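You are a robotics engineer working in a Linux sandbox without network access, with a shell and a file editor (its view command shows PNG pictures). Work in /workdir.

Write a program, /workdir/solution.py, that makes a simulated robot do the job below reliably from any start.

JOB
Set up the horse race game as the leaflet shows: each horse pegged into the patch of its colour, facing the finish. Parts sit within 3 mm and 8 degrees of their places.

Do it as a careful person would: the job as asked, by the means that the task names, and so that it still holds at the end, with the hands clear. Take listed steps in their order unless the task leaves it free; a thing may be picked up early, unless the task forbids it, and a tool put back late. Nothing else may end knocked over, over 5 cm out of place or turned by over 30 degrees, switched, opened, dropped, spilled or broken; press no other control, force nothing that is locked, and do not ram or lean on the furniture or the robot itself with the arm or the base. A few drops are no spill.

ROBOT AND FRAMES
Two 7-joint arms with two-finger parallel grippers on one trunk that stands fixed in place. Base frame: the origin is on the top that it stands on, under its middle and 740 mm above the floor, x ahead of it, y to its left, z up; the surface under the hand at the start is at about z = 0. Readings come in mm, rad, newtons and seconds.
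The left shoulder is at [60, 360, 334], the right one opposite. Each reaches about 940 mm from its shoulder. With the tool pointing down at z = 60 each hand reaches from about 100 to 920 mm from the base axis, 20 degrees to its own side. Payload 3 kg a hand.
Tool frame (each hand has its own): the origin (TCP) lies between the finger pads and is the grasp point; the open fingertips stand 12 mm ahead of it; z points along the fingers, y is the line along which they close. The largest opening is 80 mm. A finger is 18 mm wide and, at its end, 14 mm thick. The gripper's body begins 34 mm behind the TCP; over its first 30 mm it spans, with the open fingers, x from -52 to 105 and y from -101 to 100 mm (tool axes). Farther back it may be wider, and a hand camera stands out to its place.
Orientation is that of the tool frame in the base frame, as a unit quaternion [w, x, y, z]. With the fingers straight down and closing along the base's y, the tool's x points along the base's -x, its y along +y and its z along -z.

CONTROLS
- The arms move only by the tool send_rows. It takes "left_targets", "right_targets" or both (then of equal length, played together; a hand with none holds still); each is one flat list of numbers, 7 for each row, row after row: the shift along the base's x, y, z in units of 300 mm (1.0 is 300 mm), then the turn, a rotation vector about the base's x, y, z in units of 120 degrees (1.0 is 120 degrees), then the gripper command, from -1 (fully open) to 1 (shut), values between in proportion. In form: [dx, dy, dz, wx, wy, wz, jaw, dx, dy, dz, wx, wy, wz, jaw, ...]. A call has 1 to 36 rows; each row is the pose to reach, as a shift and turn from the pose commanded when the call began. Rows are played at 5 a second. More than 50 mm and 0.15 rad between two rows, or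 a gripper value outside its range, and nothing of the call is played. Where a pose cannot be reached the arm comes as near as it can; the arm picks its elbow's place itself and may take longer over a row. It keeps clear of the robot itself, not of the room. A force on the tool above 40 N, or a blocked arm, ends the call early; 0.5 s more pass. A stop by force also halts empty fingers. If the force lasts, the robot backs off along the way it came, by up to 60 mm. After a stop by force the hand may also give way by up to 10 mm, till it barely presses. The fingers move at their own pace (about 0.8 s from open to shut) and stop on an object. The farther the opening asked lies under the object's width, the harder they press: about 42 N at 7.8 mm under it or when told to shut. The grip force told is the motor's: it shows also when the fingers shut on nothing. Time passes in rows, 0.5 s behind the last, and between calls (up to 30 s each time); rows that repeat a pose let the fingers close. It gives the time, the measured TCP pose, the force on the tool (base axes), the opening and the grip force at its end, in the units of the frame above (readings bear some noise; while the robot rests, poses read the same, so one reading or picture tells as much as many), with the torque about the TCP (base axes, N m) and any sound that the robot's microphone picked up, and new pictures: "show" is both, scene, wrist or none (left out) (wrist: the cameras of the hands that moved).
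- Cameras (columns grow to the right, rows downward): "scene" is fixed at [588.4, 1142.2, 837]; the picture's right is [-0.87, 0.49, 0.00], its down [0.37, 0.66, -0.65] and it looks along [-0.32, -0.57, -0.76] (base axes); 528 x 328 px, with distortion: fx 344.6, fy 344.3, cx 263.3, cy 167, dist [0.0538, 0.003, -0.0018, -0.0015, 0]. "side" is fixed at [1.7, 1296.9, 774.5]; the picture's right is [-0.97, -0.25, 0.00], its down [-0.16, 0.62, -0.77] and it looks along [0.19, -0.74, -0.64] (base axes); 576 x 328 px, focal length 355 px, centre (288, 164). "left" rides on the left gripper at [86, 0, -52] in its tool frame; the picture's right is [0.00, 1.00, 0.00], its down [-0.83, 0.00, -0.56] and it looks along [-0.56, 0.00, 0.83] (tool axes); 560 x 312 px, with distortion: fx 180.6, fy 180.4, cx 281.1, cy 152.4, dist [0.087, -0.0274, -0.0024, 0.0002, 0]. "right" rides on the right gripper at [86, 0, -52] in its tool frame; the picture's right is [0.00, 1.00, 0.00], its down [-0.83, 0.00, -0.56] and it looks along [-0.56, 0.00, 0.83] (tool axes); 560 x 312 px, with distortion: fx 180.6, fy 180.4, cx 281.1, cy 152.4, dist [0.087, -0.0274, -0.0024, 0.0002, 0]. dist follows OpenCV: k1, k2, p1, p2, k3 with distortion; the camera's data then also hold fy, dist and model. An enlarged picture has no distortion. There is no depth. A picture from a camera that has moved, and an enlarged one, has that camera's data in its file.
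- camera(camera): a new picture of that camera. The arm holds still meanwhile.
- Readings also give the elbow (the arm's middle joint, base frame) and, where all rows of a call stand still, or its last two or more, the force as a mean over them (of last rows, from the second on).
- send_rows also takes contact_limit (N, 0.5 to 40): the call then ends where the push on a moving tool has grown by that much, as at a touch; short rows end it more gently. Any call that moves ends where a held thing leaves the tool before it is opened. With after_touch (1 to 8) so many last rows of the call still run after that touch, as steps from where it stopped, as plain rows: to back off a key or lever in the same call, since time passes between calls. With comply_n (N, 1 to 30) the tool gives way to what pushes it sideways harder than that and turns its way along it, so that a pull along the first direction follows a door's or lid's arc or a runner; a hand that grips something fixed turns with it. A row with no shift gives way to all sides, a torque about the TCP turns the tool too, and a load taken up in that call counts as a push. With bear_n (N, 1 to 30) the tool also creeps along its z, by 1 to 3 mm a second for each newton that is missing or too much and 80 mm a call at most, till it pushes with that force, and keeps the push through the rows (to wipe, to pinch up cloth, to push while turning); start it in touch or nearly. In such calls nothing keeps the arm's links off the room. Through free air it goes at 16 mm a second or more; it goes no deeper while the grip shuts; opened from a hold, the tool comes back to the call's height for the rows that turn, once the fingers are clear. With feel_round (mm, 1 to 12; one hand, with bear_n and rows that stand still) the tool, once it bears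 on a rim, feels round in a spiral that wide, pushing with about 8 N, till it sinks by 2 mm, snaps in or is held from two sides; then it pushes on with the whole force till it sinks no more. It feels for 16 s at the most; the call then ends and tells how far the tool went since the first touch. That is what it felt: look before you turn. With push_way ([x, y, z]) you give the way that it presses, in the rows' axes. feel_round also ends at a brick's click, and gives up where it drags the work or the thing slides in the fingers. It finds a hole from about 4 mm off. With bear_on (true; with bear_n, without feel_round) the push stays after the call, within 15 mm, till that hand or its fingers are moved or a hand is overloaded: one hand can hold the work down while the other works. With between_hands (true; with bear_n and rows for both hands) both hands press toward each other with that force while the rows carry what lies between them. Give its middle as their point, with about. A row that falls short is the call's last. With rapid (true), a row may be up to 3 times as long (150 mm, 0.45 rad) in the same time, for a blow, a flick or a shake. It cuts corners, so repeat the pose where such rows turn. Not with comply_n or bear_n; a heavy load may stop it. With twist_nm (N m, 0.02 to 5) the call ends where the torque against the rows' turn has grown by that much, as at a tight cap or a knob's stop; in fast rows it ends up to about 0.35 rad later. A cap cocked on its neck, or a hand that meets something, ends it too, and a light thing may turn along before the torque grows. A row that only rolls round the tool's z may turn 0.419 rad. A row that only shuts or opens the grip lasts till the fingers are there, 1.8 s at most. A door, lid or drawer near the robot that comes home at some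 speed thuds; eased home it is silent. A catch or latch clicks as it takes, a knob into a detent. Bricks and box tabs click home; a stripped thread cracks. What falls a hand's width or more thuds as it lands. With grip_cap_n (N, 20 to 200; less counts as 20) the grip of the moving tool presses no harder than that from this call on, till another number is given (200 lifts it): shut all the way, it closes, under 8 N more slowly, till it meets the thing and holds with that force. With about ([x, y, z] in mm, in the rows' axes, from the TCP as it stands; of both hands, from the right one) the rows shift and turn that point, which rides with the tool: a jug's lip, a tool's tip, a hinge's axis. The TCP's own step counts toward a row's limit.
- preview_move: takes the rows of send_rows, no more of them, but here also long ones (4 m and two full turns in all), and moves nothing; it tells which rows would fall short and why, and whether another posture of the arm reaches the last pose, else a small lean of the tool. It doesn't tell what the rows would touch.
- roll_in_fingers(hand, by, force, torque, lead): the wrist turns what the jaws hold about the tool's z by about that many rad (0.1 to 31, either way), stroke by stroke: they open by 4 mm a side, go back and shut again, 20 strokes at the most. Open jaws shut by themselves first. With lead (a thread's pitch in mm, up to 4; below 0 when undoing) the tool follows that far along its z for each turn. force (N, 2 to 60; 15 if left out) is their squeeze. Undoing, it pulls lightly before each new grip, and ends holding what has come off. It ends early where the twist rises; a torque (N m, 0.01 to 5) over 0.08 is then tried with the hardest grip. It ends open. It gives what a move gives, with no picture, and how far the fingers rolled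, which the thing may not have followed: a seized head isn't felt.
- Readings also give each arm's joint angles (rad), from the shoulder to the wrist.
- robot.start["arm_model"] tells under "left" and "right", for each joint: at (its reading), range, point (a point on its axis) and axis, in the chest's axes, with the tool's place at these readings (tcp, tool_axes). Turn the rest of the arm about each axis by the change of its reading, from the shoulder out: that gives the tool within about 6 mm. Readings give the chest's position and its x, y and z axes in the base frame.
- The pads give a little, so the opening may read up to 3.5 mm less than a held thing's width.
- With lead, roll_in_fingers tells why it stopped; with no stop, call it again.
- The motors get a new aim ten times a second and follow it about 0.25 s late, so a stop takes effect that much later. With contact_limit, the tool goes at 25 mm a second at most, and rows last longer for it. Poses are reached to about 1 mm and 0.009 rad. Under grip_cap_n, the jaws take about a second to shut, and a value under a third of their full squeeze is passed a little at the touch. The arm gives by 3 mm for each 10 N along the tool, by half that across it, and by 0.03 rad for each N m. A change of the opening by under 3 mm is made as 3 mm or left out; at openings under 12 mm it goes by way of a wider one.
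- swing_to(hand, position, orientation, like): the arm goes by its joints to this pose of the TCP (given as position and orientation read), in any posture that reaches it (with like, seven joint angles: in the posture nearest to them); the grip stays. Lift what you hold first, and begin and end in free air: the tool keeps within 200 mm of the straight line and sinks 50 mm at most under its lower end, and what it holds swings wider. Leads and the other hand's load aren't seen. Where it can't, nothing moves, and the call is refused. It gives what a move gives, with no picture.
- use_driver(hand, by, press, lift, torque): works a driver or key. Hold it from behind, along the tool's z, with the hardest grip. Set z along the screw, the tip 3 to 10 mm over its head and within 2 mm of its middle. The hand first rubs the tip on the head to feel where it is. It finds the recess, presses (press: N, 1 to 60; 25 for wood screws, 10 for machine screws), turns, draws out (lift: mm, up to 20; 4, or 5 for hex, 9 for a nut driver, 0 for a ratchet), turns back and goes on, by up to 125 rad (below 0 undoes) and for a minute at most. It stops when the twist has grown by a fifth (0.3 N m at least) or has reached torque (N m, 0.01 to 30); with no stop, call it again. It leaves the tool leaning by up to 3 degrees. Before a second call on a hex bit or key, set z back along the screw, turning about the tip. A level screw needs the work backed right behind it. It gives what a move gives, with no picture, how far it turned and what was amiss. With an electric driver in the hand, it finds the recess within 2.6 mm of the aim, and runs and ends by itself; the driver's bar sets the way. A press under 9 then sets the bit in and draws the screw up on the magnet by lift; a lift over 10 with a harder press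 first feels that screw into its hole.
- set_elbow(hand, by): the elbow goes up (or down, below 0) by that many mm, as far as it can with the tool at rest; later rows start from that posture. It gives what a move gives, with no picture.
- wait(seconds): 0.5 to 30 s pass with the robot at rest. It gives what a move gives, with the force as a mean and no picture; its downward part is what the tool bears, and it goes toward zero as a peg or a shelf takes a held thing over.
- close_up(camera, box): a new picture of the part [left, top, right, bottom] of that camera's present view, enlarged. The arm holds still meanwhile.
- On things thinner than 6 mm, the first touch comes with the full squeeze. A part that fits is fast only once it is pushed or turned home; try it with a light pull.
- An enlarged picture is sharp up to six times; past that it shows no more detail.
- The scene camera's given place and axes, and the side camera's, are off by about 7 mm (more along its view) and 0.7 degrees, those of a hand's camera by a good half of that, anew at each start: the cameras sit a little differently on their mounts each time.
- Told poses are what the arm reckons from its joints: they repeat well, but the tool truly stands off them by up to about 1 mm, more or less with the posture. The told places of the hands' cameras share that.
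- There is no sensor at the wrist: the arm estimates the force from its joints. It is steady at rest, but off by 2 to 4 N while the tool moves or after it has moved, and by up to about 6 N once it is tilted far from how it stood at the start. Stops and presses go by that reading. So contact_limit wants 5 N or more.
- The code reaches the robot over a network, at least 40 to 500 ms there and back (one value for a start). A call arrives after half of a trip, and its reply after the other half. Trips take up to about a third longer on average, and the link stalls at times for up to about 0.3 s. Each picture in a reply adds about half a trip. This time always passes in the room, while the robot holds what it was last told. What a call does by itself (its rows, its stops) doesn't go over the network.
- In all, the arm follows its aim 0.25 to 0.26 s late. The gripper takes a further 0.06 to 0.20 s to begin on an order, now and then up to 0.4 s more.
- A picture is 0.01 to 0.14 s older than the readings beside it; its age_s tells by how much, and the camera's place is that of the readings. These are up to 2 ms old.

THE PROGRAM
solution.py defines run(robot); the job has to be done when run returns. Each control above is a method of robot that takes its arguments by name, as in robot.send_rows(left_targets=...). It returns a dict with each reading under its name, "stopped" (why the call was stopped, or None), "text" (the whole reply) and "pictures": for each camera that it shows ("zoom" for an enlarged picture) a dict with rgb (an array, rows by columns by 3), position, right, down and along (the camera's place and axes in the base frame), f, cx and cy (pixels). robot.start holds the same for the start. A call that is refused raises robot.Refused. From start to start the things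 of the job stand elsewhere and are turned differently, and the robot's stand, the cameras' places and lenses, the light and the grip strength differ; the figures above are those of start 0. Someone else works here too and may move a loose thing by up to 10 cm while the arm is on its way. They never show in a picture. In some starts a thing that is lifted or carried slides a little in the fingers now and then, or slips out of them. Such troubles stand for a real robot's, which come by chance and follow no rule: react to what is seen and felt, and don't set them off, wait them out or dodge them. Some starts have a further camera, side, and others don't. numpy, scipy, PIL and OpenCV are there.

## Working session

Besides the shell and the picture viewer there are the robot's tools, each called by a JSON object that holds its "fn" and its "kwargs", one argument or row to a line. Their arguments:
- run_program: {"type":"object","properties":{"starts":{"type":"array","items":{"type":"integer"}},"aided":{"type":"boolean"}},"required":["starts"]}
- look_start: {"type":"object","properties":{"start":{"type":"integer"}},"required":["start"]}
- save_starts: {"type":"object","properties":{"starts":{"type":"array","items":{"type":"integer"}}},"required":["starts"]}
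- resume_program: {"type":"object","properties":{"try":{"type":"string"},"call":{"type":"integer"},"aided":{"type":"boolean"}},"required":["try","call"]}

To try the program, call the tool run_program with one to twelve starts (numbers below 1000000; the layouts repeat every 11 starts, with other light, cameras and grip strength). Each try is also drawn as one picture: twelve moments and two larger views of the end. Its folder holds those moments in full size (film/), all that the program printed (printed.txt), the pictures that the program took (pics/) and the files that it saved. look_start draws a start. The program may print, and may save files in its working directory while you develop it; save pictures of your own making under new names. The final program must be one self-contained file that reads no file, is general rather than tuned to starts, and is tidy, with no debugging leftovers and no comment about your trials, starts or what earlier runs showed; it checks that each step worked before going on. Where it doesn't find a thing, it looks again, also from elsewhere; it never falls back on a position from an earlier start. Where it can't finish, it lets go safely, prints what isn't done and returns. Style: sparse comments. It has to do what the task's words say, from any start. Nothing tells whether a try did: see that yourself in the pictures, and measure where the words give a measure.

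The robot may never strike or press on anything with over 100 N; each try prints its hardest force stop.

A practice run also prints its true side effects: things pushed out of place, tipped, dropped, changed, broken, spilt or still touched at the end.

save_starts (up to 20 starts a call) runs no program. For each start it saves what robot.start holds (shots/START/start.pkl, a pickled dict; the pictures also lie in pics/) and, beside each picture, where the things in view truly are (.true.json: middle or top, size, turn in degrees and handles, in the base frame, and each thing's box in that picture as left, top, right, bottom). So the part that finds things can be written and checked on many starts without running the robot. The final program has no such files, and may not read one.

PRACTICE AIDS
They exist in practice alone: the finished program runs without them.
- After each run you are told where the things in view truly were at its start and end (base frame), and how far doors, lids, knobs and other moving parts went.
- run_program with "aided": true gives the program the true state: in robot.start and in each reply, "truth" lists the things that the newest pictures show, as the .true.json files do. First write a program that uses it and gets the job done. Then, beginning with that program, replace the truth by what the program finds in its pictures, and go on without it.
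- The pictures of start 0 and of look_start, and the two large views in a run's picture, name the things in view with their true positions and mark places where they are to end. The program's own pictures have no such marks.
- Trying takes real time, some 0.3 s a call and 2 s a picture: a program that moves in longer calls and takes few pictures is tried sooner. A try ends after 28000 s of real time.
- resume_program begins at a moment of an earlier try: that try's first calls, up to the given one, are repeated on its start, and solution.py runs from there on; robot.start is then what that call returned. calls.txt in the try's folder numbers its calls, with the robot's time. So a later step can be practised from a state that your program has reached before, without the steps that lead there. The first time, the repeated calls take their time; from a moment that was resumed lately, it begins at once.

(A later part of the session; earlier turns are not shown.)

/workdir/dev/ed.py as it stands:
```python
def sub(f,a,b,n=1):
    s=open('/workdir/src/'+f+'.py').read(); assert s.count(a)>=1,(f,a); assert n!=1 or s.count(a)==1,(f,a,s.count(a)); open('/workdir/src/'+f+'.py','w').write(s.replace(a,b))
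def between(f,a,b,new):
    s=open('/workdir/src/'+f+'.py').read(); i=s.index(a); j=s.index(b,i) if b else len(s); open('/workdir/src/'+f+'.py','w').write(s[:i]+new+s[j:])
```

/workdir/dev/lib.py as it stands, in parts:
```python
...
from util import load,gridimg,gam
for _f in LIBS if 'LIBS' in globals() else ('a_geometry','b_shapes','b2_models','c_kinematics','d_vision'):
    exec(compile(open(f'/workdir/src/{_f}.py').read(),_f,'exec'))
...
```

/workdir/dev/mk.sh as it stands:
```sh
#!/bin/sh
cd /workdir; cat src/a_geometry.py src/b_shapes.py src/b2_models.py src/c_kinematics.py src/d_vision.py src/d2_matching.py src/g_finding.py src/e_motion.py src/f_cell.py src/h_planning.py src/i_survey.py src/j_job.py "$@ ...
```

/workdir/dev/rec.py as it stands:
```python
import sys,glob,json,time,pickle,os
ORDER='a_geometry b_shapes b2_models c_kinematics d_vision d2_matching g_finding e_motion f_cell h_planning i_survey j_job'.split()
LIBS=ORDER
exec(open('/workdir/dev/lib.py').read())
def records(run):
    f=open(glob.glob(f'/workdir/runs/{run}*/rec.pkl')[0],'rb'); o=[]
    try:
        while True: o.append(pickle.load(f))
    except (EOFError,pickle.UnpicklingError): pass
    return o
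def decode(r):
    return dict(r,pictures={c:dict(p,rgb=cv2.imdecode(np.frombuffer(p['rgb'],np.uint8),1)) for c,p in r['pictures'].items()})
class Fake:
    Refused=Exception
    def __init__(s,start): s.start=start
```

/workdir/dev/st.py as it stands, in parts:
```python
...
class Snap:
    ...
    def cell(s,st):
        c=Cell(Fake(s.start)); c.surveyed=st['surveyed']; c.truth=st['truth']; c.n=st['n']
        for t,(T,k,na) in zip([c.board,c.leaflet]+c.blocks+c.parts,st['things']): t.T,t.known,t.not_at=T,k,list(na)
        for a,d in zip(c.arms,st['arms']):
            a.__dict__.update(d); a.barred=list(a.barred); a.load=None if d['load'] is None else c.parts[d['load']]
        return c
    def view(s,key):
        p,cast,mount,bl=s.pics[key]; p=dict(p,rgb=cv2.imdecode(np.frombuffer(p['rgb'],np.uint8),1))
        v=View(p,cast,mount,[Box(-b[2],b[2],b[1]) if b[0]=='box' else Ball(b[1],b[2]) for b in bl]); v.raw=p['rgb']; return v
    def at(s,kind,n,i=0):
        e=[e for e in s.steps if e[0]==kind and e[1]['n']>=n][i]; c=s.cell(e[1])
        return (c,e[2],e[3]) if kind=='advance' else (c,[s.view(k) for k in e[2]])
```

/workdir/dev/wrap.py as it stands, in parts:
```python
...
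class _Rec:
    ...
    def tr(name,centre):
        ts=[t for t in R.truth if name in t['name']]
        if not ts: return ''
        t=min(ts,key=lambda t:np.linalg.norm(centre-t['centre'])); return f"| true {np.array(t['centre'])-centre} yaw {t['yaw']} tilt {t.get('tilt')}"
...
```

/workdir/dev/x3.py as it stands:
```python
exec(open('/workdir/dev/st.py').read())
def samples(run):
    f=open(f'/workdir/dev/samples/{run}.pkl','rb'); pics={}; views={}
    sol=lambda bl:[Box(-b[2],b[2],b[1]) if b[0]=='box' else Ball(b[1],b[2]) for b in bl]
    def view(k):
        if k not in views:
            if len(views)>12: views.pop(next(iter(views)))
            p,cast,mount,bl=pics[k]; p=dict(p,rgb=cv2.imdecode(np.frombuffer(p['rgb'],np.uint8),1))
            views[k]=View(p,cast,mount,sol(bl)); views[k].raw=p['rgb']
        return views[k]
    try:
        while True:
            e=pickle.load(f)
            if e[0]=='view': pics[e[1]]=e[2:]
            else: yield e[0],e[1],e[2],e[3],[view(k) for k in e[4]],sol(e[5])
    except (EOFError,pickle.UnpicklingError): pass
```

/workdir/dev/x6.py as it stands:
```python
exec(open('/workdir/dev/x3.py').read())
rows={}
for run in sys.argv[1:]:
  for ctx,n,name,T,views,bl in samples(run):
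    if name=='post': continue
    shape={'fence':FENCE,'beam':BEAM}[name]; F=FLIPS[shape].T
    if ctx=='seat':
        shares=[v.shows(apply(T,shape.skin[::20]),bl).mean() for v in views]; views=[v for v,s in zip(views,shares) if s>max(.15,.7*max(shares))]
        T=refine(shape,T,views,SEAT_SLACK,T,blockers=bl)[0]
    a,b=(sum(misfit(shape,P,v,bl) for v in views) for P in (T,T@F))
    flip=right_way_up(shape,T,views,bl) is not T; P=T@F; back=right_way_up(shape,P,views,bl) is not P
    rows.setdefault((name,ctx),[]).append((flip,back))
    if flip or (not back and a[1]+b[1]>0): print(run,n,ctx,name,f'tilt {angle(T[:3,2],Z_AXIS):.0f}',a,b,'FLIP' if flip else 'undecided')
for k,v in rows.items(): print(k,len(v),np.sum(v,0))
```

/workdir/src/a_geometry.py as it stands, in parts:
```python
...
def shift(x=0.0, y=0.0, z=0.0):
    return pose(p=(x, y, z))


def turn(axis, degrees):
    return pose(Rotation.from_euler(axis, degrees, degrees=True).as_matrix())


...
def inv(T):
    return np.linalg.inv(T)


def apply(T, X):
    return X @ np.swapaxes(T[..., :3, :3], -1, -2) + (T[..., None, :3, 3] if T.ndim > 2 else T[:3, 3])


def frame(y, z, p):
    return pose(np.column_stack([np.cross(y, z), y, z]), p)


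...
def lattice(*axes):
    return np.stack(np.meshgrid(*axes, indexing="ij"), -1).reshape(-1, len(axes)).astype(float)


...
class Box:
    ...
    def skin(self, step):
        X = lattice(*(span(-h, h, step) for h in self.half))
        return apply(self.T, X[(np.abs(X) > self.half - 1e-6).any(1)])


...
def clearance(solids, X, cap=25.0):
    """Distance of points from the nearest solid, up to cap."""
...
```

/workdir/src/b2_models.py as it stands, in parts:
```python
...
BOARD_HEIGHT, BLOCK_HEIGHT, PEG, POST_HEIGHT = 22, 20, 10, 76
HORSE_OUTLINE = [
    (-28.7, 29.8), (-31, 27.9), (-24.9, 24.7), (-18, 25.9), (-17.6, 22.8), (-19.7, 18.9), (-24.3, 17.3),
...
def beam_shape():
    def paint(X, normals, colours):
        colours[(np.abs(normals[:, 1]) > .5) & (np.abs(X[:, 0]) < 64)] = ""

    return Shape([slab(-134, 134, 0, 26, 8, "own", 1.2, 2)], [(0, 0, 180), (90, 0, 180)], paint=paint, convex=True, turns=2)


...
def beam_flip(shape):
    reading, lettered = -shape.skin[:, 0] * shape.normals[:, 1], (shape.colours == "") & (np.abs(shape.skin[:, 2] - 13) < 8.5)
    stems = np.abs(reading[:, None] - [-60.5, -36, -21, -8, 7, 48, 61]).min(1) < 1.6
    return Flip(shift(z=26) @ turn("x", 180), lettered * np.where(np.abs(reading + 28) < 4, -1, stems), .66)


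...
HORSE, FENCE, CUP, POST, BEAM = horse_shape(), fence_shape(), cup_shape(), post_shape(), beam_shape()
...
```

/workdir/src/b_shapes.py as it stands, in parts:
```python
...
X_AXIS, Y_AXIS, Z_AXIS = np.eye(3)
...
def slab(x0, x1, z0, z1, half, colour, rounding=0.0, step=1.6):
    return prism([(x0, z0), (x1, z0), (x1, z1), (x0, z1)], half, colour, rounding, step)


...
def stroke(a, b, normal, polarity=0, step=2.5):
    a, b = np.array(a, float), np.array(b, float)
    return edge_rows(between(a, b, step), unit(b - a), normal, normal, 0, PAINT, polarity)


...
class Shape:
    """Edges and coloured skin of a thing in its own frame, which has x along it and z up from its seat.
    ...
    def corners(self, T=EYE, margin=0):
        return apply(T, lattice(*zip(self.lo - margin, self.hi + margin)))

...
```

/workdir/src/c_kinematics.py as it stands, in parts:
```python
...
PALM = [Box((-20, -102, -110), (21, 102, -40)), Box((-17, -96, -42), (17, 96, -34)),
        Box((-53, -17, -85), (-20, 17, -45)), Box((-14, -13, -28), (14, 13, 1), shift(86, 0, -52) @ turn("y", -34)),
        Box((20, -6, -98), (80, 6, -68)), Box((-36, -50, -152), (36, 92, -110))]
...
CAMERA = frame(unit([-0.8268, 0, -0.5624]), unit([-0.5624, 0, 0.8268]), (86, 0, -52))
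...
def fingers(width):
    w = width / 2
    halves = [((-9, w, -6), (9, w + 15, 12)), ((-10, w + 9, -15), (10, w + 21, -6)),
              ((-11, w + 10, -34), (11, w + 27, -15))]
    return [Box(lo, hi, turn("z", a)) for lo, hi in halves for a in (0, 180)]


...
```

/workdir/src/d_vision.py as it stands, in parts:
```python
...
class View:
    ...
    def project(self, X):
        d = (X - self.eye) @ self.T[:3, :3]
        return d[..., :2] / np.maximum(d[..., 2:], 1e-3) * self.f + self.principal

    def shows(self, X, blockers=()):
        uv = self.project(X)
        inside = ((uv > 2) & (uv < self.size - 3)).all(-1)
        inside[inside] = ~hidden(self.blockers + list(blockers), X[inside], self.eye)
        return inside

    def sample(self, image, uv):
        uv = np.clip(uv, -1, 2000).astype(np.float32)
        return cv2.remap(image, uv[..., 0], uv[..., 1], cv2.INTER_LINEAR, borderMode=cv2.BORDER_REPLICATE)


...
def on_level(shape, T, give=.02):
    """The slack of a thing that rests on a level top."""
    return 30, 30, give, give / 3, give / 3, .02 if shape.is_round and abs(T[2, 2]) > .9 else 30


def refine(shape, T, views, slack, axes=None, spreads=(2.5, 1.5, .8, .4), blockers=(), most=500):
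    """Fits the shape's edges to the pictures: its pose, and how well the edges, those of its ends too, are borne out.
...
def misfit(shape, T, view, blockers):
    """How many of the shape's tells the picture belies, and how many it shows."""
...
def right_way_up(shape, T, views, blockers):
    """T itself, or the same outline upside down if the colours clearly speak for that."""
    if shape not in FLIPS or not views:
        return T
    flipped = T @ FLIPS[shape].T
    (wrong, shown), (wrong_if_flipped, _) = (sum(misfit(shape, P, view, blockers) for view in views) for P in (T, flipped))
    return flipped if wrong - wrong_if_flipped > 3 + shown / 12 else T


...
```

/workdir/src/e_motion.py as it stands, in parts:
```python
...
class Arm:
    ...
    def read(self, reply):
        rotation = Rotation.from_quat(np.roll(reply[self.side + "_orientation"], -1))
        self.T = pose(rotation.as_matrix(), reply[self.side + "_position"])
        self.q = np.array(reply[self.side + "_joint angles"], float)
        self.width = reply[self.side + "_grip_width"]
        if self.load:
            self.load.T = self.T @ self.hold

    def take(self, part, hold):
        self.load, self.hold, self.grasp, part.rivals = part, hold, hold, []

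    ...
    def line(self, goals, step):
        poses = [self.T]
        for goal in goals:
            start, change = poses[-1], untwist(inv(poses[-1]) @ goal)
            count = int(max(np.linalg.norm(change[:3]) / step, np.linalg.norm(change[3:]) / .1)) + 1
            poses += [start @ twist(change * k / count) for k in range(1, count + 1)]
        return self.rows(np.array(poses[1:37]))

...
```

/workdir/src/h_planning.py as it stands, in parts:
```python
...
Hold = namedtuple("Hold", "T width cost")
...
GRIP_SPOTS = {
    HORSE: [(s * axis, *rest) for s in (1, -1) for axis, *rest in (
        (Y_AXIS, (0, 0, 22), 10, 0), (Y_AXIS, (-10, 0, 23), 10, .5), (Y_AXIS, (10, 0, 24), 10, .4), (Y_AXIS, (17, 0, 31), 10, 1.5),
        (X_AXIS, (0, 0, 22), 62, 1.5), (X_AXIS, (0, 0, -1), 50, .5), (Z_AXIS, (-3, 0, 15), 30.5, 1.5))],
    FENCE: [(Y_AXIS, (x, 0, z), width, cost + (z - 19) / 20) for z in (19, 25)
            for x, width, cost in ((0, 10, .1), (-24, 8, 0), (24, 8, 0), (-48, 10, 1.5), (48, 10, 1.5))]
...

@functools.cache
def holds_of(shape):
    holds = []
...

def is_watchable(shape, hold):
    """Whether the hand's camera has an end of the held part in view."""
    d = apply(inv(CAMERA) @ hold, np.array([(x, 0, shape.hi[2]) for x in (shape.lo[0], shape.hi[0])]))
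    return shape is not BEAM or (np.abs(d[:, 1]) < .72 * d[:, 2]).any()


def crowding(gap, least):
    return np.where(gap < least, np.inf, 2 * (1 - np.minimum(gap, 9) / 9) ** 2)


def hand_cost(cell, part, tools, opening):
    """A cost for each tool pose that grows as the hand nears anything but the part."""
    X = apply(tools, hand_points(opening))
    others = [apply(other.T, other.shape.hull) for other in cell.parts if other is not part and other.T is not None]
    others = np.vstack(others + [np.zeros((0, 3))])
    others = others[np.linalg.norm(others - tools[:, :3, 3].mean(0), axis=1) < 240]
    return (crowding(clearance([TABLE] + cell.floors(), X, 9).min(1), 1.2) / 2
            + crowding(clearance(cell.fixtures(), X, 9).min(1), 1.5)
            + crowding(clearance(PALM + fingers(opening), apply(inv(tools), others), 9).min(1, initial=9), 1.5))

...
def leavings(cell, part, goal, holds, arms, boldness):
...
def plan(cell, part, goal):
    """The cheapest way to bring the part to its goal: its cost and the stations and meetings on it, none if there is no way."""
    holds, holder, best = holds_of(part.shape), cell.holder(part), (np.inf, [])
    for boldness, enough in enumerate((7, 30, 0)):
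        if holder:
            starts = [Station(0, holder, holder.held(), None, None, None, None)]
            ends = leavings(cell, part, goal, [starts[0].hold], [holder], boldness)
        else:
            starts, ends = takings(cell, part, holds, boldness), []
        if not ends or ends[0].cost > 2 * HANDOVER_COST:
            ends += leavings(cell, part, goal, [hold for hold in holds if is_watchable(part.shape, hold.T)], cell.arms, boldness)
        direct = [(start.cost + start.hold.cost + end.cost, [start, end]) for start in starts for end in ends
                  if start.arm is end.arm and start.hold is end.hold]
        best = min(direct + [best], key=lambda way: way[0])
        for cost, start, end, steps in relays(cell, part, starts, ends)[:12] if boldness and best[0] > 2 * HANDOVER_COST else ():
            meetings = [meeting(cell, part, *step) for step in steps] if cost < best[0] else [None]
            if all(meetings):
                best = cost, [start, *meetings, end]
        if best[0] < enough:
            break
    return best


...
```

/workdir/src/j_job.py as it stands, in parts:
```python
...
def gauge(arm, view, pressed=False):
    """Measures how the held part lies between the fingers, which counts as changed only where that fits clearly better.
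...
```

View /workdir/dev/g.png

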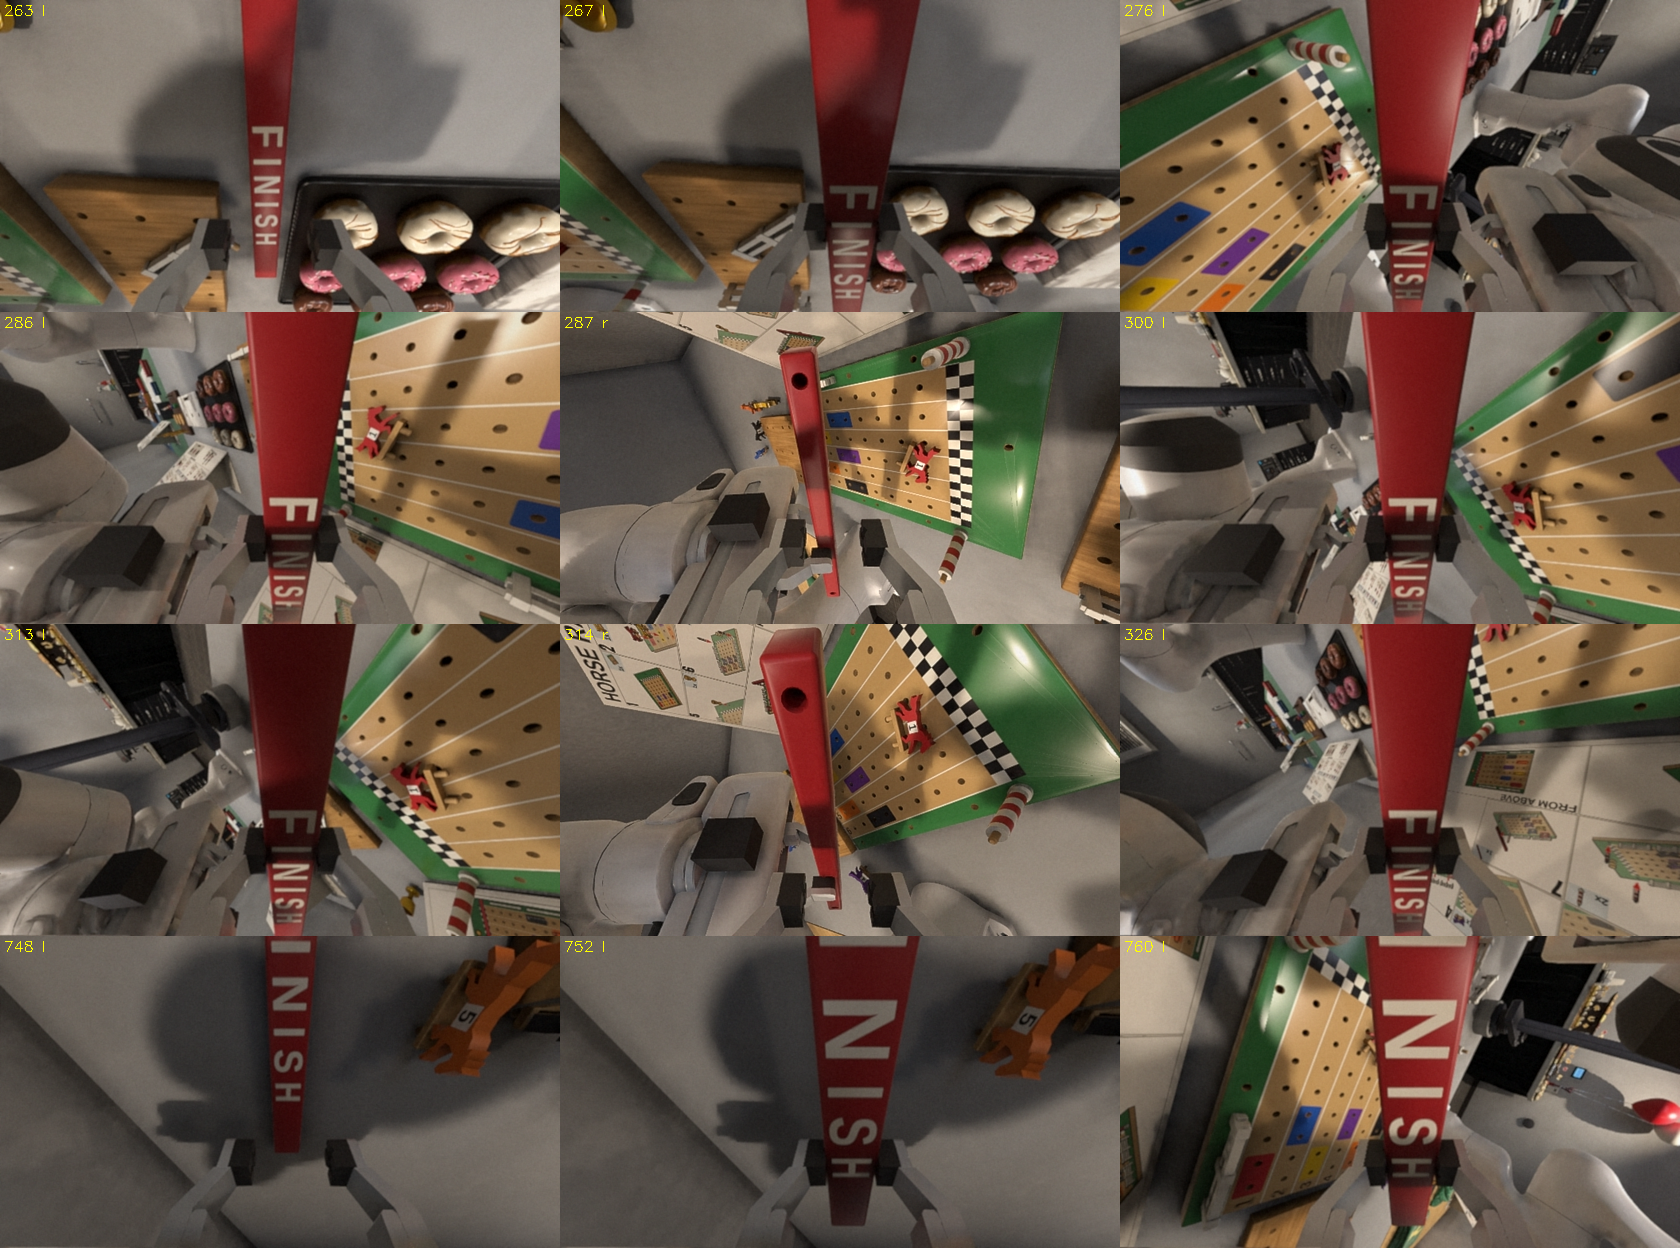

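```bash
cd /workdir; grep -H "plan beam" runs/04[012]*/log.txt | grep -v "\] [0-9.]* \[[lr] c[0-9.]* tilt[0-9]* roll-\?[0-9]* at[^]]*\] w[0-9+]*\]$" | cut -c1-220; cat > /tmp/e.py <<'E'
exec(open('/workdir/dev/ed.py').read())
between('h_planning','@functools.cache\ndef holds_of','def crowding(','''def is_watchable(shape, hold):
    """Whether the hand's camera has an end of the held part in view."""
    d = apply(inv(CAMERA) @ hold, np.array([(x, 0, shape.hi[2]) for x in (shape.lo[0], shape.hi[0])]))
    return shape is not BEAM or (np.abs(d[:, 1]) < .72 * d[:, 2]).any()


@functools.cache
def holds_of(shape):
    holds = []
    for axis, centre, width, cost in GRIP_SPOTS[shape]:
        tools = np.array([frame(axis, np.roll(np.abs(axis), 1), centre) @ turn("y", a) @ shift(z=-depth)
                          for a, depth in lattice(np.arange(0, 360, 15), (0, 4.5, 8.5) + (13,) * bool(axis[2]))])
        X = apply(inv(tools), shape.skin[::3])
        free = np.minimum(clearance(PALM, X, 5) - 3.5, clearance(fingers(width + 1), X, 1)).min(1) > 0
        holds += [Hold(inv(T), width, cost + (np.linalg.norm(T[:3, 3] - centre) / 8) ** 2) for T in tools[free]]
    return [hold for hold in holds if is_watchable(shape, hold.T)]


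''')
sub('h_planning','''            ends += leavings(cell, part, goal, [hold for hold in holds if is_watchable(part.shape, hold.T)], cell.arms, boldness)
''','''            ends += leavings(cell, part, goal, holds, cell.arms, boldness)
''')
sub('d_vision','''    (wrong, shown), (wrong_if_flipped, _) = (sum(misfit(shape, P, view, blockers) for view in views) for P in (T, flipped))
    return flipped if wrong - wrong_if_flipped > 3 + shown / 12 else T
''','''    (wrong, shown), (still_wrong, then_shown) = (sum(misfit(shape, P, view, blockers) for view in views) for P in (T, flipped))
    return flipped if still_wrong < min(wrong - 3 - shown / 12, 1 + then_shown / 4) else T
''')
E
python /tmp/e.py; cat > /tmp/t.py <<'E'
exec(open('/workdir/dev/st.py').read())
for h in holds_of(BEAM):
    t=inv(h.T); d=apply(inv(CAMERA)@h.T,np.array([(x,0,13.) for x in(-134,134)]))
    print(h.width,t[:3,3],'z',t[:3,2],'x',t[:3,0].round(),round(h.cost,1),d[:,1]/d[:,2]*100)
E
python /tmp/t.py | awk 'NR%3==0' | head -60; python /tmp/t.py | wc -l; python dev/x6.py $(ls dev/samples | sed 's/.pkl//')
```

```text
runs/040_start880/log.txt: 500  997.0  280  plan beam [351.7 102.7  13. ] 1.3 [r c0.2 tilt0 roll0 at[-55.   0.  18.] w16+14] [r c0.2 tilt0 roll0 at[-55.   0.  18.] w16+7]
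runs/040_start881/log.txt: 425  719.7  170  plan beam [ 343.8 -108.9   13. ] 1.4 [r c0.4 tilt0 roll-0 at[-55.   0.  18.] w16+14] [r c0.1 tilt0 roll0 at[-55.   0.  18.] w16+7]
runs/040_start882/log.txt: 562 1067.1  366  plan beam [ 332.8 -210.3   13. ] 1.0 [r c0.1 tilt0 roll0 at[-55.   0.  18.] w16+14] [r c0.1 tilt0 roll0 at[-55.   0.  18.] w16+7]
runs/040_start883/log.txt: 494  769.4  185  plan beam [ 355.7 -353.9   13. ] 1.3 [r c0.3 tilt0 roll0 at[-55.   0.  18.] w16+14] [r c0.1 tilt0 roll0 at[-55.   0.  18.] w16+7]
runs/040_start884/log.txt: 474  806.3  259  plan beam [272.8  -4.5  13. ] 1.1 [r c0.2 tilt0 roll-0 at[-55.   0.  18.] w16+14] [r c0.1 tilt0 roll0 at[-55.   0.  18.] w16+7]
runs/040_start885/log.txt: 477  925.8  181  plan beam [269.8  -6.5  13. ] 1.1 [l c0.1 tilt0 roll0 at[-55.   0.  18.] w16+14] [l c0.1 tilt0 roll0 at[-55.   0.  18.] w16+7]
runs/040_start887/log.txt: 456  887.8  256  plan beam [336.1  -3.7  13. ] 1.1 [r c0.1 tilt0 roll-0 at[-55.   0.  18.] w16+14] [r c0.1 tilt0 roll0 at[-55.   0.  18.] w16+7]
runs/040_start888/log.txt: 425  759.9  173  plan beam [ 373.9 -907.8   12.4] 1.3 [r c0.3 tilt1 roll1 at[-55.   0.  18.] w16+14] [r c0.2 tilt0 roll0 at[-55.   0.  18.] w16+7]
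runs/040_start889/log.txt: 423  722.6  200  plan beam [388.9  87.9  13. ] 1.4 [l c0.1 tilt0 roll0 at[-75.   0.  18.] w16+14] [l c0.2 tilt0 roll0 at[-75.   0.  18.] w16+7]
runs/040_start890/log.txt: 413  671.4  177  plan beam [ 274.2 -407.8   13. ] 3.0 [r c0.6 tilt30 roll-0 at[-79.   0.  21.] w16+14] [r c0.5 tilt30 roll0 at[-79.   0.  21.] w16+7]
runs/040_start897/log.txt: 604 1068.4  243  plan beam [ 464.8 -113.    13. ] 1.0 [l c0.2 tilt0 roll-0 at[-55.   0.  18.] w16+14] [l c0.0 tilt0 roll0 at[-55.   0.  18.] w16+7]
runs/040_start897/log.txt: 635 1136.1  281  plan beam [520.3 -91.1  13. ] 1.1 [l c0.2 tilt0 roll-0 at[-55.   0.  18.] w16+14] [l c0.0 tilt0 roll0 at[-55.   0.  18.] w16+7]
runs/041_start990/log.txt: 428  786.6  219  plan beam [350.8 102.2  13. ] 1.3 [r c0.2 tilt0 roll0 at[-55.   0.  18.] w16+14] [r c0.2 tilt0 roll0 at[-55.   0.  18.] w16+7]
runs/042_start1000/log.txt: 430  855.4  170  plan beam [ 275.3 -407.    13. ] 3.0 [r c0.6 tilt30 roll-0 at[-79.   0.  21.] w16+14] [r c0.5 tilt30 roll0 at[-79.   0.  21.] w16+7]
runs/042_start1001/log.txt: 548 1047.6  429  plan beam [348.5 104.7  13. ] 1.4 [r c0.3 tilt0 roll0 at[-55.   0.  18.] w16+14] [r c0.2 tilt0 roll0 at[-55.   0.  18.] w16+7]
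runs/042_start991/log.txt: 439  946.5  154  plan beam [ 344.9 -110.4   13. ] 1.3 [r c0.4 tilt0 roll-0 at[-55.   0.  18.] w16+14] [r c0.1 tilt0 roll0 at[-55.   0.  18.] w16+7]
runs/042_start992/log.txt: 493  908.3  253  plan beam [ 332.1 -210.    13. ] 1.0 [r c0.1 tilt0 roll0 at[-55.   0.  18.] w16+14] [r c0.1 tilt0 roll0 at[-55.   0.  18.] w16+7]
runs/042_start993/log.txt: 421  669.6  137  plan beam [ 355.6 -354.7   13. ] 1.2 [r c0.3 tilt0 roll0 at[-55.   0.  18.] w16+14] [r c0.1 tilt0 roll0 at[-55.   0.  18.] w16+7]
runs/042_start994/log.txt: 419  662.1  160  plan beam [276.   -5.7  13. ] 1.1 [r c0.1 tilt0 roll0 at[-55.   0.  18.] w16+14] [r c0.1 tilt0 roll0 at[-55.   0.  18.] w16+7]
runs/042_start995/log.txt: 424  639.5  155  plan beam [270.3  -7.7  13. ] 1.1 [l c0.1 tilt0 roll0 at[-55.   0.  18.] w16+14] [l c0.1 tilt0 roll0 at[-55.   0.  18.] w16+7]
runs/042_start996/log.txt: 445  789.2  264  plan beam [ 463.3 -112.8   13. ] 1.0 [l c0.2 tilt0 roll-0 at[-55.   0.  18.] w16+14] [l c0.0 tilt0 roll0 at[-55.   0.  18.] w16+7]
runs/042_start997/log.txt: 476  921.3  291  plan beam [334.9  -3.5  13. ] 1.1 [r c0.1 tilt0 roll-0 at[-55.   0.  18.] w16+14] [r c0.1 tilt0 roll0 at[-55.   0.  18.] w16+7]
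runs/042_start998/log.txt: 355  610.9  142  plan beam [ 375.7 -907.8   12.2] 1.3 [r c0.3 tilt1 roll1 at[-55.   0.  18.] w16+14] [r c0.2 tilt0 roll0 at[-55.   0.  18.] w16+7]
runs/042_start999/log.txt: 478  798.4  241  plan beam [389.2  86.3  13. ] 1.3 [l c0.1 tilt0 roll0 at[-75.   0.  18.] w16+14] [l c0.2 tilt0 roll0 at[-75.   0.  18.] w16+7]
runs/042_start999/log.txt: 524  914.4  316  plan beam [485.2  87.3  13. ] 1.3 [l c0.1 tilt0 roll-0 at[-75.   0.  18.] w16+14] [l c0.2 tilt0 roll0 at[-75.   0.  18.] w16+7]
16 [-75.    0.    5.5] z [0. 0. 1.] x [1. 0. 0.] 1.9 [ 66.1 676.5]
16 [-75.   0.  14.] z [ 0.5  0.  -0.9] x [-1.  0. -0.] 0.8 [39.6 47.1]
16 [-75.   0.  14.] z [ 0.3  0.  -1. ] x [-1.  0. -0.] 0.8 [ 5.4 71. ]
16 [-75.   0.  14.] z [ 0.  0. -1.] x [-1.  0. -0.] 0.8 [-12.7 102.1]
16 [-75.   0.  14.] z [-0.3  0.  -1. ] x [-1.  0.  0.] 0.8 [-19.5 148.3]
16 [-72.8   0.   17.9] z [-0.5  0.  -0.9] x [-1.  0.  1.] 1.1 [-21.3 222.2]
16 [-72.8   0.    5.8] z [-0.3  0.   1. ] x [1. 0. 0.] 1.9 [ 53.6 163. ]
16 [-55.    0.    5.5] z [0. 0. 1.] x [1. 0. 0.] 1.7 [  72.5 1358.4]
16 [-57.2   0.   17.9] z [ 0.5  0.  -0.9] x [-1.  0. -0.] 0.9 [16.7 45.4]
16 [-56.2   0.   18.3] z [ 0.3  0.  -1. ] x [-1.  0. -0.] 0.9 [-36.3  67.8]
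16 [-55.    0.   18.5] z [ 0.  0. -1.] x [-1.  0. -0.] 0.9 [-51.6  96.5]
16 [-53.8   0.   18.3] z [-0.3  0.  -1. ] x [-1.  0.  0.] 0.9 [-50.8 137.4]
16 [-50.8   0.   21.4] z [-0.5  0.  -0.9] x [-1.  0.  1.] 1.7 [-44.6 199. ]
16 [-30.    0.    5.5] z [0. 0. 1.] x [1. 0. 0.] 1.4 [   79.2 -1838.7]
16 [-27.8   0.    5.8] z [-0.3  0.   1. ] x [1. 0. 0.] 1.4 [ 59.9 261.9]
16 [2.2 0.  5.8] z [-0.3  0.   1. ] x [1. 0. 0.] 1.1 [  62.9 1330.4]
16 [27.8  0.  22.2] z [ 0.3  0.  -1. ] x [-1.  0. -0.] 1.4 [281.5  58.6]
16 [55.  0. 14.] z [0. 0. 1.] x [1. 0. 0.] 0.6 [100.9 -49.7]
16 [55.  0. 14.] z [0.3 0.  1. ] x [ 1.  0. -0.] 0.6 [144.5 -50.3]
16 [50.8  0.   6.6] z [0.5 0.  0.9] x [ 1.  0. -0.] 1.7 [202.7 -45.5]
16 [52.8  0.  22.2] z [ 0.3  0.  -1. ] x [-1.  0. -0.] 1.7 [197.6  55.3]
16 [57.2  0.  10.1] z [-0.5  0.   0.9] x [1. 0. 1.] 0.9 [46.2 25. ]
16 [56.2  0.   9.7] z [-0.3  0.   1. ] x [1. 0. 0.] 0.9 [ 68.8 -33.2]
16 [75.   0.   9.5] z [0. 0. 1.] x [1. 0. 0.] 1.1 [100.4 -14.6]
16 [73.8  0.   9.7] z [0.3 0.  1. ] x [ 1.  0. -0.] 1.1 [145.4 -21.5]
16 [75.  0. 14.] z [ 0.3  0.  -1. ] x [-1.  0. -0.] 0.8 [144.   58.3]
16 [81.  0.  8.] z [-0.7  0.   0.7] x [1. 0. 1.] 1.9 [25.4 67.2]
16 [79.2  0.   6.6] z [-0.5  0.   0.9] x [1. 0. 1.] 1.9 [45.  27.5]
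16 [77.2  0.   5.8] z [-0.3  0.   1. ] x [1. 0. 0.] 1.9 [68.1 -1.3]
26 [-81.  -6.  13.] z [0.7 0.7 0. ] x [-1.  1.  0.] 1.9 [64.4 25.1]
26 [-77.2  -3.9  13. ] z [0.5 0.9 0. ] x [-1.  1.  0.] 1.1 [32.6 46. ]
26 [-75.   0.  13.] z [0.3 1.  0. ] x [-1.  0.  0.] 0.8 [ 7.1 71.4]
26 [-78.4 -12.6  13. ] z [0.3 1.  0. ] x [-1.  0.  0.] 3.4 [-6.9 65.7]
26 [-75.   -8.5  13. ] z [0. 1. 0.] x [-1.  0.  0.] 1.9 [-17.9  97.2]
26 [-73.8  -4.3  13. ] z [-0.3  1.   0. ] x [-1. -0.  0.] 1.1 [-21.6 144.4]
26 [-75.   0.  13.] z [-0.5  0.9  0. ] x [-1. -0.  0.] 0.8 [-19.5 234.4]
26 [-68.5 -11.3  13. ] z [-0.5  0.9  0. ] x [-1. -0.  0.] 3.4 [-24.8 206.8]
26 [-72.8   8.2  13. ] z [-0.3 -1.   0. ] x [ 1. -0.  0.] 1.9 [ 52.9 166. ]
26 [-75.    8.5  13. ] z [-0. -1.  0.] x [ 1. -0.  0.] 1.9 [ 65.3 708.6]
26 [-58.2  -3.2  13. ] z [0.7 0.7 0. ] x [-1.  1.  0.] 0.9 [140.5  26.6]
26 [-55.   0.  13.] z [0.5 0.9 0. ] x [-1.  1.  0.] 0.6 [37.1 47.4]
26 [-61.5 -11.3  13. ] z [0.5 0.9 0. ] x [-1.  1.  0.] 3.2 [ 0.6 42.9]
26 [-57.2  -8.2  13. ] z [0.3 1.  0. ] x [-1.  0.  0.] 1.7 [-37.6  66.5]
26 [-55.   -4.5  13. ] z [0. 1. 0.] x [-1.  0.  0.] 0.9 [-51.3  97.1]
26 [-55.   0.  13.] z [-0.3  1.   0. ] x [-1. -0.  0.] 0.6 [-50.1 143.4]
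26 [-51.6 -12.6  13. ] z [-0.3  1.   0. ] x [-1. -0.  0.] 3.2 [-52.6 129.6]
26 [-50.8  -7.4  13. ] z [-0.5  0.9  0. ] x [-1. -0.  0.] 1.7 [-45.  200.8]
26 [-53.8   4.3  13. ] z [-0.3 -1.   0. ] x [ 1. -0.  0.] 0.9 [ 58.7 175.1]
26 [-55.    8.5  13. ] z [-0. -1.  0.] x [ 1. -0.  0.] 1.7 [  71.7 1507.6]
26 [-30.   0.  13.] z [0.3 1.  0. ] x [-1.  0.  0.] 0.3 [-206.7   69.1]
26 [-33.4 -12.6  13. ] z [0.3 1.  0. ] x [-1.  0.  0.] 2.9 [-142.9   62.6]
26 [-27.8   8.2  13. ] z [-0.3 -1.   0. ] x [ 1. -0.  0.] 1.4 [ 59.3 271.4]
26 [-1.2 -4.3 13. ] z [0.3 1.  0. ] x [-1.  0.  0.] 0.3 [754.3  64.5]
26 [ 0. -0. 13.] z [-0.3 -1.   0. ] x [ 1. -0.  0.] 0.0 [ 67.1 451.6]
26 [ 3.4 12.6 13. ] z [-0.3 -1.   0. ] x [ 1. -0.  0.] 2.6 [   60.  -8277.8]
26 [27.8 -8.2 13. ] z [0.3 1.  0. ] x [-1.  0.  0.] 1.4 [271.4  59.3]
26 [30. -0. 13.] z [-0.3 -1.   0. ] x [ 1. -0.  0.] 0.3 [  69.1 -206.7]
26 [33.4 12.6 13. ] z [-0.3 -1.   0. ] x [ 1. -0.  0.] 2.9 [  62.6 -142.9]
26 [52.8 -8.2 13. ] z [0.3 1.  0. ] x [-1.  0.  0.] 1.7 [193.1  56. ]
26 [ 55. -13.  13.] z [0. 1. 0.] x [-1.  0.  0.] 3.2 [2908.3   68.2]
235
042_start1000 460 seat beam tilt 1 [0.  1.1] [1.1 2.2] undecided
042_start1001 236 stock fence tilt 0 [15.4 52.9] [75.5 75.5] undecided
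042_start1001 296 stock fence tilt 90 [ 1.2 13.6] [0.2 0.7] undecided
042_start1001 357 stock beam tilt 0 [ 4.5 24.1] [ 7.3 15.5] undecided
042_start1001 415 stock beam tilt 0 [ 2.2 14.9] [ 2.8 10.8] undecided
042_start1001 529 stock beam tilt 0 [ 5.2 24.6] [ 7.3 21.3] undecided
042_start992 414 stock beam tilt 0 [1.1 4.6] [2.3 4.9] undecided
042_start992 516 seat beam tilt 1 [0.2 3.8] [2.3 5.1] undecided
042_start993 279 stock fence tilt 0 [ 3.2 10.8] [0. 0.] undecided
042_start994 70 stock fence tilt 180 [67.1 84.7] [ 0.  32.9] FLIP
042_start994 115 stock fence tilt 180 [133.7 178.1] [ 0.  60.1] FLIP
042_start994 318 inspect fence tilt 180 [24.4 35.5] [ 0.  11.7] FLIP
042_start994 322 gauge fence tilt 180 [18.6 18.9] [ 0.  10.7] FLIP
042_start994 329 gauge fence tilt 129 [18.9 18.9] [ 0.  10.7] FLIP
042_start994 337 gauge fence tilt 129 [14.3 14.3] [ 0.1 30.5] FLIP
042_start994 345 gauge fence tilt 4 [13.3 14.3] [ 0.7 30.5] FLIP
042_start994 347 gauge fence tilt 4 [12.5 14.3] [ 2.7 30.6] FLIP
042_start994 349 gauge fence tilt 4 [12.6 14.3] [ 1.5 30.6] FLIP
042_start994 355 seat fence tilt 0 [15.3 16.4] [ 0.6 28.1] FLIP
042_start994 381 seat fence tilt 0 [ 8.2 11.6] [ 2.6 37.7] FLIP
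042_start994 442 seat fence tilt 0 [ 7.4 10.3] [ 2.1 38.6] FLIP
042_start996 91 stock fence tilt 0 [ 43.8 107.5] [121.8 121.8] undecided
042_start996 91 stock fence tilt 0 [28.4 94.2] [141.1 141.1] undecided
('fence', 'stock') 71 [ 2 56]
('beam', 'stock') 29 [ 0 19]
('fence', 'inspect') 40 [ 1 39]
('fence', 'gauge') 165 [  6 159]
('fence', 'seat') 108 [  3 105]
('beam', 'inspect') 8 [0 0]
('beam', 'gauge') 33 [0 0]
('beam', 'seat') 16 [0 5]
```

```bash
cd /workdir; cat > dev/x9.py <<'E'
exec(open('/workdir/dev/st.py').read())
us=np.arange(-70,70,.1); P=[]
def profile(v,T,zs):
    e=apply(inv(T),v.eye); s=np.sign(e[1])
    X=apply(T,np.array([[(-s*u,8*s,z) for u in us] for z in zs]))
    if v.shows(X[::2,::20]).mean()<.99: return None,e
    g=v.sample(v.rgb,v.project(X)).mean(0); return g[:,1]/g[:,0],e
for run in sorted(os.path.basename(d) for d in glob.glob('/workdir/runs/04[02]_*')):
    S=Snap(run); st=[e for e in S.steps if e[0]=='stock'][0]
    c=S.cell([e for e in S.steps if e[0]=='advance'][0][1]); beam=c.parts[-1]
    if not beam.known: continue
    for k in st[2]:
        v=S.view(k)
        if not v.shows(BEAM.corners(beam.T,3)).all(): continue
        T,sup=refine(BEAM,beam.T,[v],(5,5,1,.3,.3,2))
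        g,e=profile(v,T,np.arange(6,10.1,1))
        if g is None or sup<.7 or abs(e[1])/np.linalg.norm(e)<.3: continue
        g=(g-np.percentile(g,20))/(np.percentile(g,95)-np.percentile(g,20)); cs=[]
        for u0 in(-60.5,-36,-21,7,48,61):
            m=np.abs(us-u0)<4; w=(g[m]-.4).clip(0); cs.append((w@us[m])/(w.sum()+1e-9))
        P.append(cs); print(run,f'{sup:.2f}',e,np.round(cs,1))
print(np.median(P,0).round(2).tolist(),np.std(P,0))
E
python dev/x9.py
cat > /tmp/t.py <<'E'
exec(open('/workdir/dev/st.py').read())
R=records('043_start1'); S=Snap('043_start1'); ims=[]
for n,m in((263,256),(748,743)):
    c,_,_=S.at('advance',m); arm=c.arms[0]; p=decode(R[n][2])['pictures']['zoom']; v=View(p,arm.cast,arm.mount); b=c.parts[-1]
    T,sup=refine(BEAM,b.T,[v],on_level(BEAM,b.T,.6)); e=apply(inv(T),v.eye); s=np.sign(e[1]); print(sup,e)
    X=apply(T,np.array([[(s*-x,8*s,z) for x in np.arange(-70,70,.1)] for z in np.arange(28,-2,-.1)]))
    im=v.sample(p['rgb'],v.project(X)).copy()
    for x in range(-70,71,2): cv2.line(im,(int((x+70)/.1),0),(int((x+70)/.1),8 if x%10 else 25),(255,255,0),1)
    ims.append(im)
cv2.imwrite('/workdir/dev/g.png',np.vstack(ims)[...,::-1])
E
python /tmp/t.py
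```

```text
040_start881 0.73 [225.4 276.9 354.9] [-59.7 -35.2 -20.2   7.8  49.1  61.3]
040_start884 0.74 [ -3.9 230.3 353.7] [-60.4 -36.2 -21.1   6.9  48.6  60.5]
040_start887 0.72 [-77.4 229.9 359.6] [-60.5 -36.6 -21.5   6.4  48.   60.3]
040_start888 0.72 [ -48.5 -166.4  361.8] [-60.2 -36.  -20.9   7.1  48.9  60.8]
040_start889 0.79 [-48.2 263.8 353.7] [-60.6 -36.4 -21.3   6.6  48.3  60.3]
042_start991 0.75 [231.  272.3 359. ] [-59.6 -35.2 -20.2   7.8  49.3  61.4]
042_start998 0.76 [ -50.8 -161.8  355. ] [-60.2 -36.1 -21.    7.1  48.9  60.8]
042_start999 0.75 [-49.1 263.3 358.5] [-60.5 -36.4 -21.3   6.6  48.5  60.2]
[-60.31, -36.13, -21.03, 6.98, 48.72, 60.68] [0.4 0.5 0.5 0.5 0.4 0.4]
0.8422592202617624 [112.8 120.1  10.1]
0.7799171245436722 [ -27.8 -119.9    9.8]
```

View /workdir/dev/g.png

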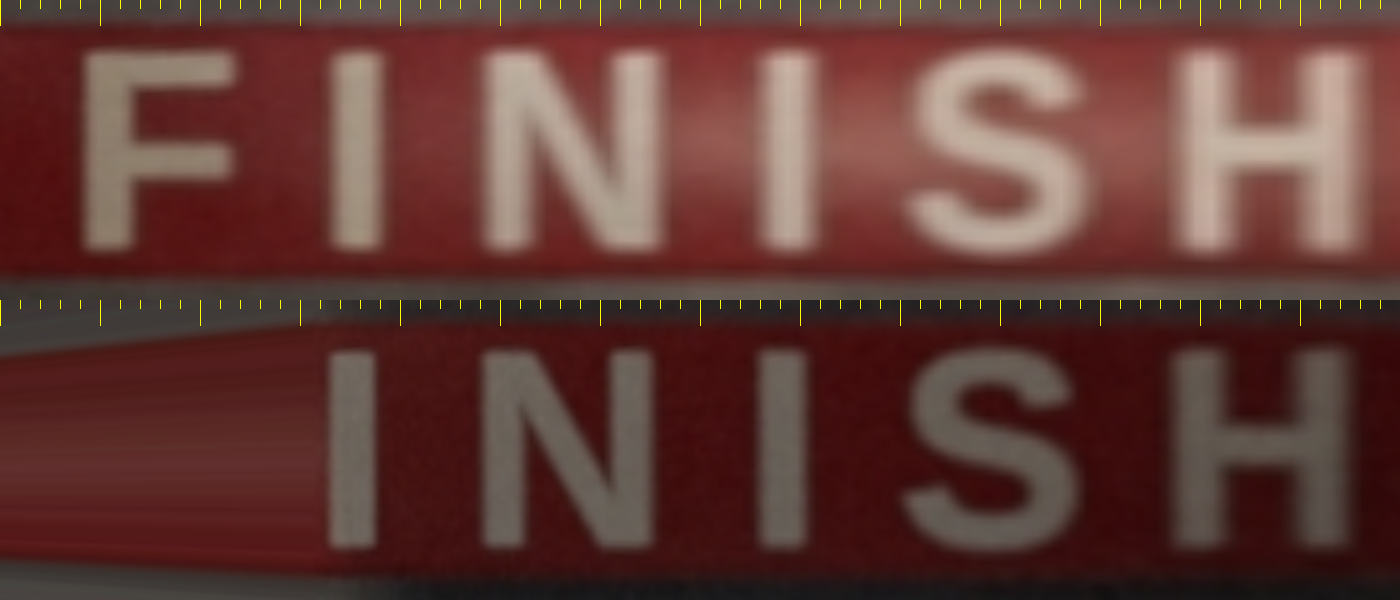

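```bash
cd /workdir; cat > /tmp/e.py <<'E'
exec(open('/workdir/dev/ed.py').read())
sub('b2_models','''HORSE_OUTLINE = [''','''LETTER_STEMS = (-60.8, -36.1, -20.9, -8.2, 6.9, 48.5, 61)
HORSE_OUTLINE = [''')
sub('b2_models','''    return Shape([slab(-134, 134, 0, 26, 8, "own", 1.2, 2)], [(0, 0, 180), (90, 0, 180)], paint=paint, convex=True, turns=2)
''','''    marks = [stroke(*[(-s * (stem + 2.3 * side), 8 * s, z) for z in (4, 22)], s * Y_AXIS, -side, 3.5)
             for stem, s, side in lattice(LETTER_STEMS, (1, -1), (1, -1))]
    return Shape([slab(-134, 134, 0, 26, 8, "own", 1.2, 2)], [(0, 0, 180), (90, 0, 180)], marks, paint, convex=True, turns=2)
''')
sub('b2_models','reading[:, None] - [-60.5, -36, -21, -8, 7, 48, 61]','reading[:, None] - LETTER_STEMS')
sub('h_planning','''    """Whether the hand's camera has an end of the held part in view."""
''','''    """Whether the hand's camera can tell how far along a held beam is, by its lettering or an end."""
''')
sub('h_planning','''    return shape is not BEAM or (np.abs''','''    return shape is not BEAM or abs(hold[1, 2]) > .9 or (np.abs''')
E
python /tmp/e.py; cat > /tmp/t.py <<'E'
exec(open('/workdir/dev/st.py').read())
R=records('043_start1'); S=Snap('043_start1')
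for n0,ni,ng in((256,263,267),(365,None,374),(476,None,484),(567,None,576),(656,None,665),(743,748,752)):
    c,name,slot=S.at('advance',n0,0)
    k=0
    while not all(p.known for p in c.parts if p.T is not None): k+=1; c,name,slot=S.at('advance',n0,k)
    b=c.parts[-1]; st=plan(c,b,c.board.T@slot)[1][0]; arm=c.arms[0]
    ni=ni or max(i for i in range(n0,ng) if R[i][0]=='close_up')
    def view(n):
        v=View(decode(R[n][2])['pictures']['zoom'],arm.cast,arm.mount); v.blockers=[box.at(v.tool) for box in PALM[:3]+fingers(R[n][2].get('left_grip_width',26))]; return v
    v=view(ni); T,sup=refine(BEAM,b.T,[v],on_level(BEAM,b.T,.6)); tr=[t for t in R[ni][2]['truth'] if 'beam' in t['name']][0]
    print('inspect',ni,f'{sup:.2f}',np.array(tr['centre'])-apply(T,BEAM.centre),right_way_up(BEAM,T,[v],[]) is T)
    v=view(ng); grip=[i for i in range(ni,ng) if R[i][0]=='send_rows'][1]; arm.read(R[grip][2]); hold=inv(arm.T)@T; hold[1,3]-=apply(hold,BEAM.centre)[1]
    arm.take(b,hold); arm.T=v.tool; s=gauge(arm,v); tr=[t for t in R[ng][2]['truth'] if 'beam' in t['name']][0]
    print('   gauge',ng,f'{s:.2f}',arm.grasp is hold,np.array(tr['centre'])-b.centre,inv(arm.hold)[:3,3])
E
python /tmp/t.py
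```

```text
inspect 263 0.82 [0.1 0.1 1.2] True
   gauge 267 0.75 True [ 1.3 -0.2  0.4] [32.6  8.5 12.6]
inspect 370 0.80 [-1. -0.  1.] True
   gauge 374 0.65 True [-0.7 -0.1  1.5] [30.4 -8.6 12.8]
inspect 480 0.77 [-0.9  0.   0.3] True
   gauge 484 0.69 True [-0.3  1.3  0.2] [ 0.2  8.6 12.8]
inspect 572 0.77 [-0.7 -0.9  0.8] True
   gauge 576 0.70 True [-1.1 -1.9  1.7] [-3.8 -8.8 12.7]
inspect 661 0.77 [-1.2 -0.8  0.6] True
   gauge 665 0.71 True [-1.3 -1.5  0.9] [-3.7 -9.7 12.7]
inspect 748 0.78 [-0.4 -0.1  0.9] True
   gauge 752 0.67 True [-0.8 -1.4  0.9] [52.5 -8.8 12.7]
```

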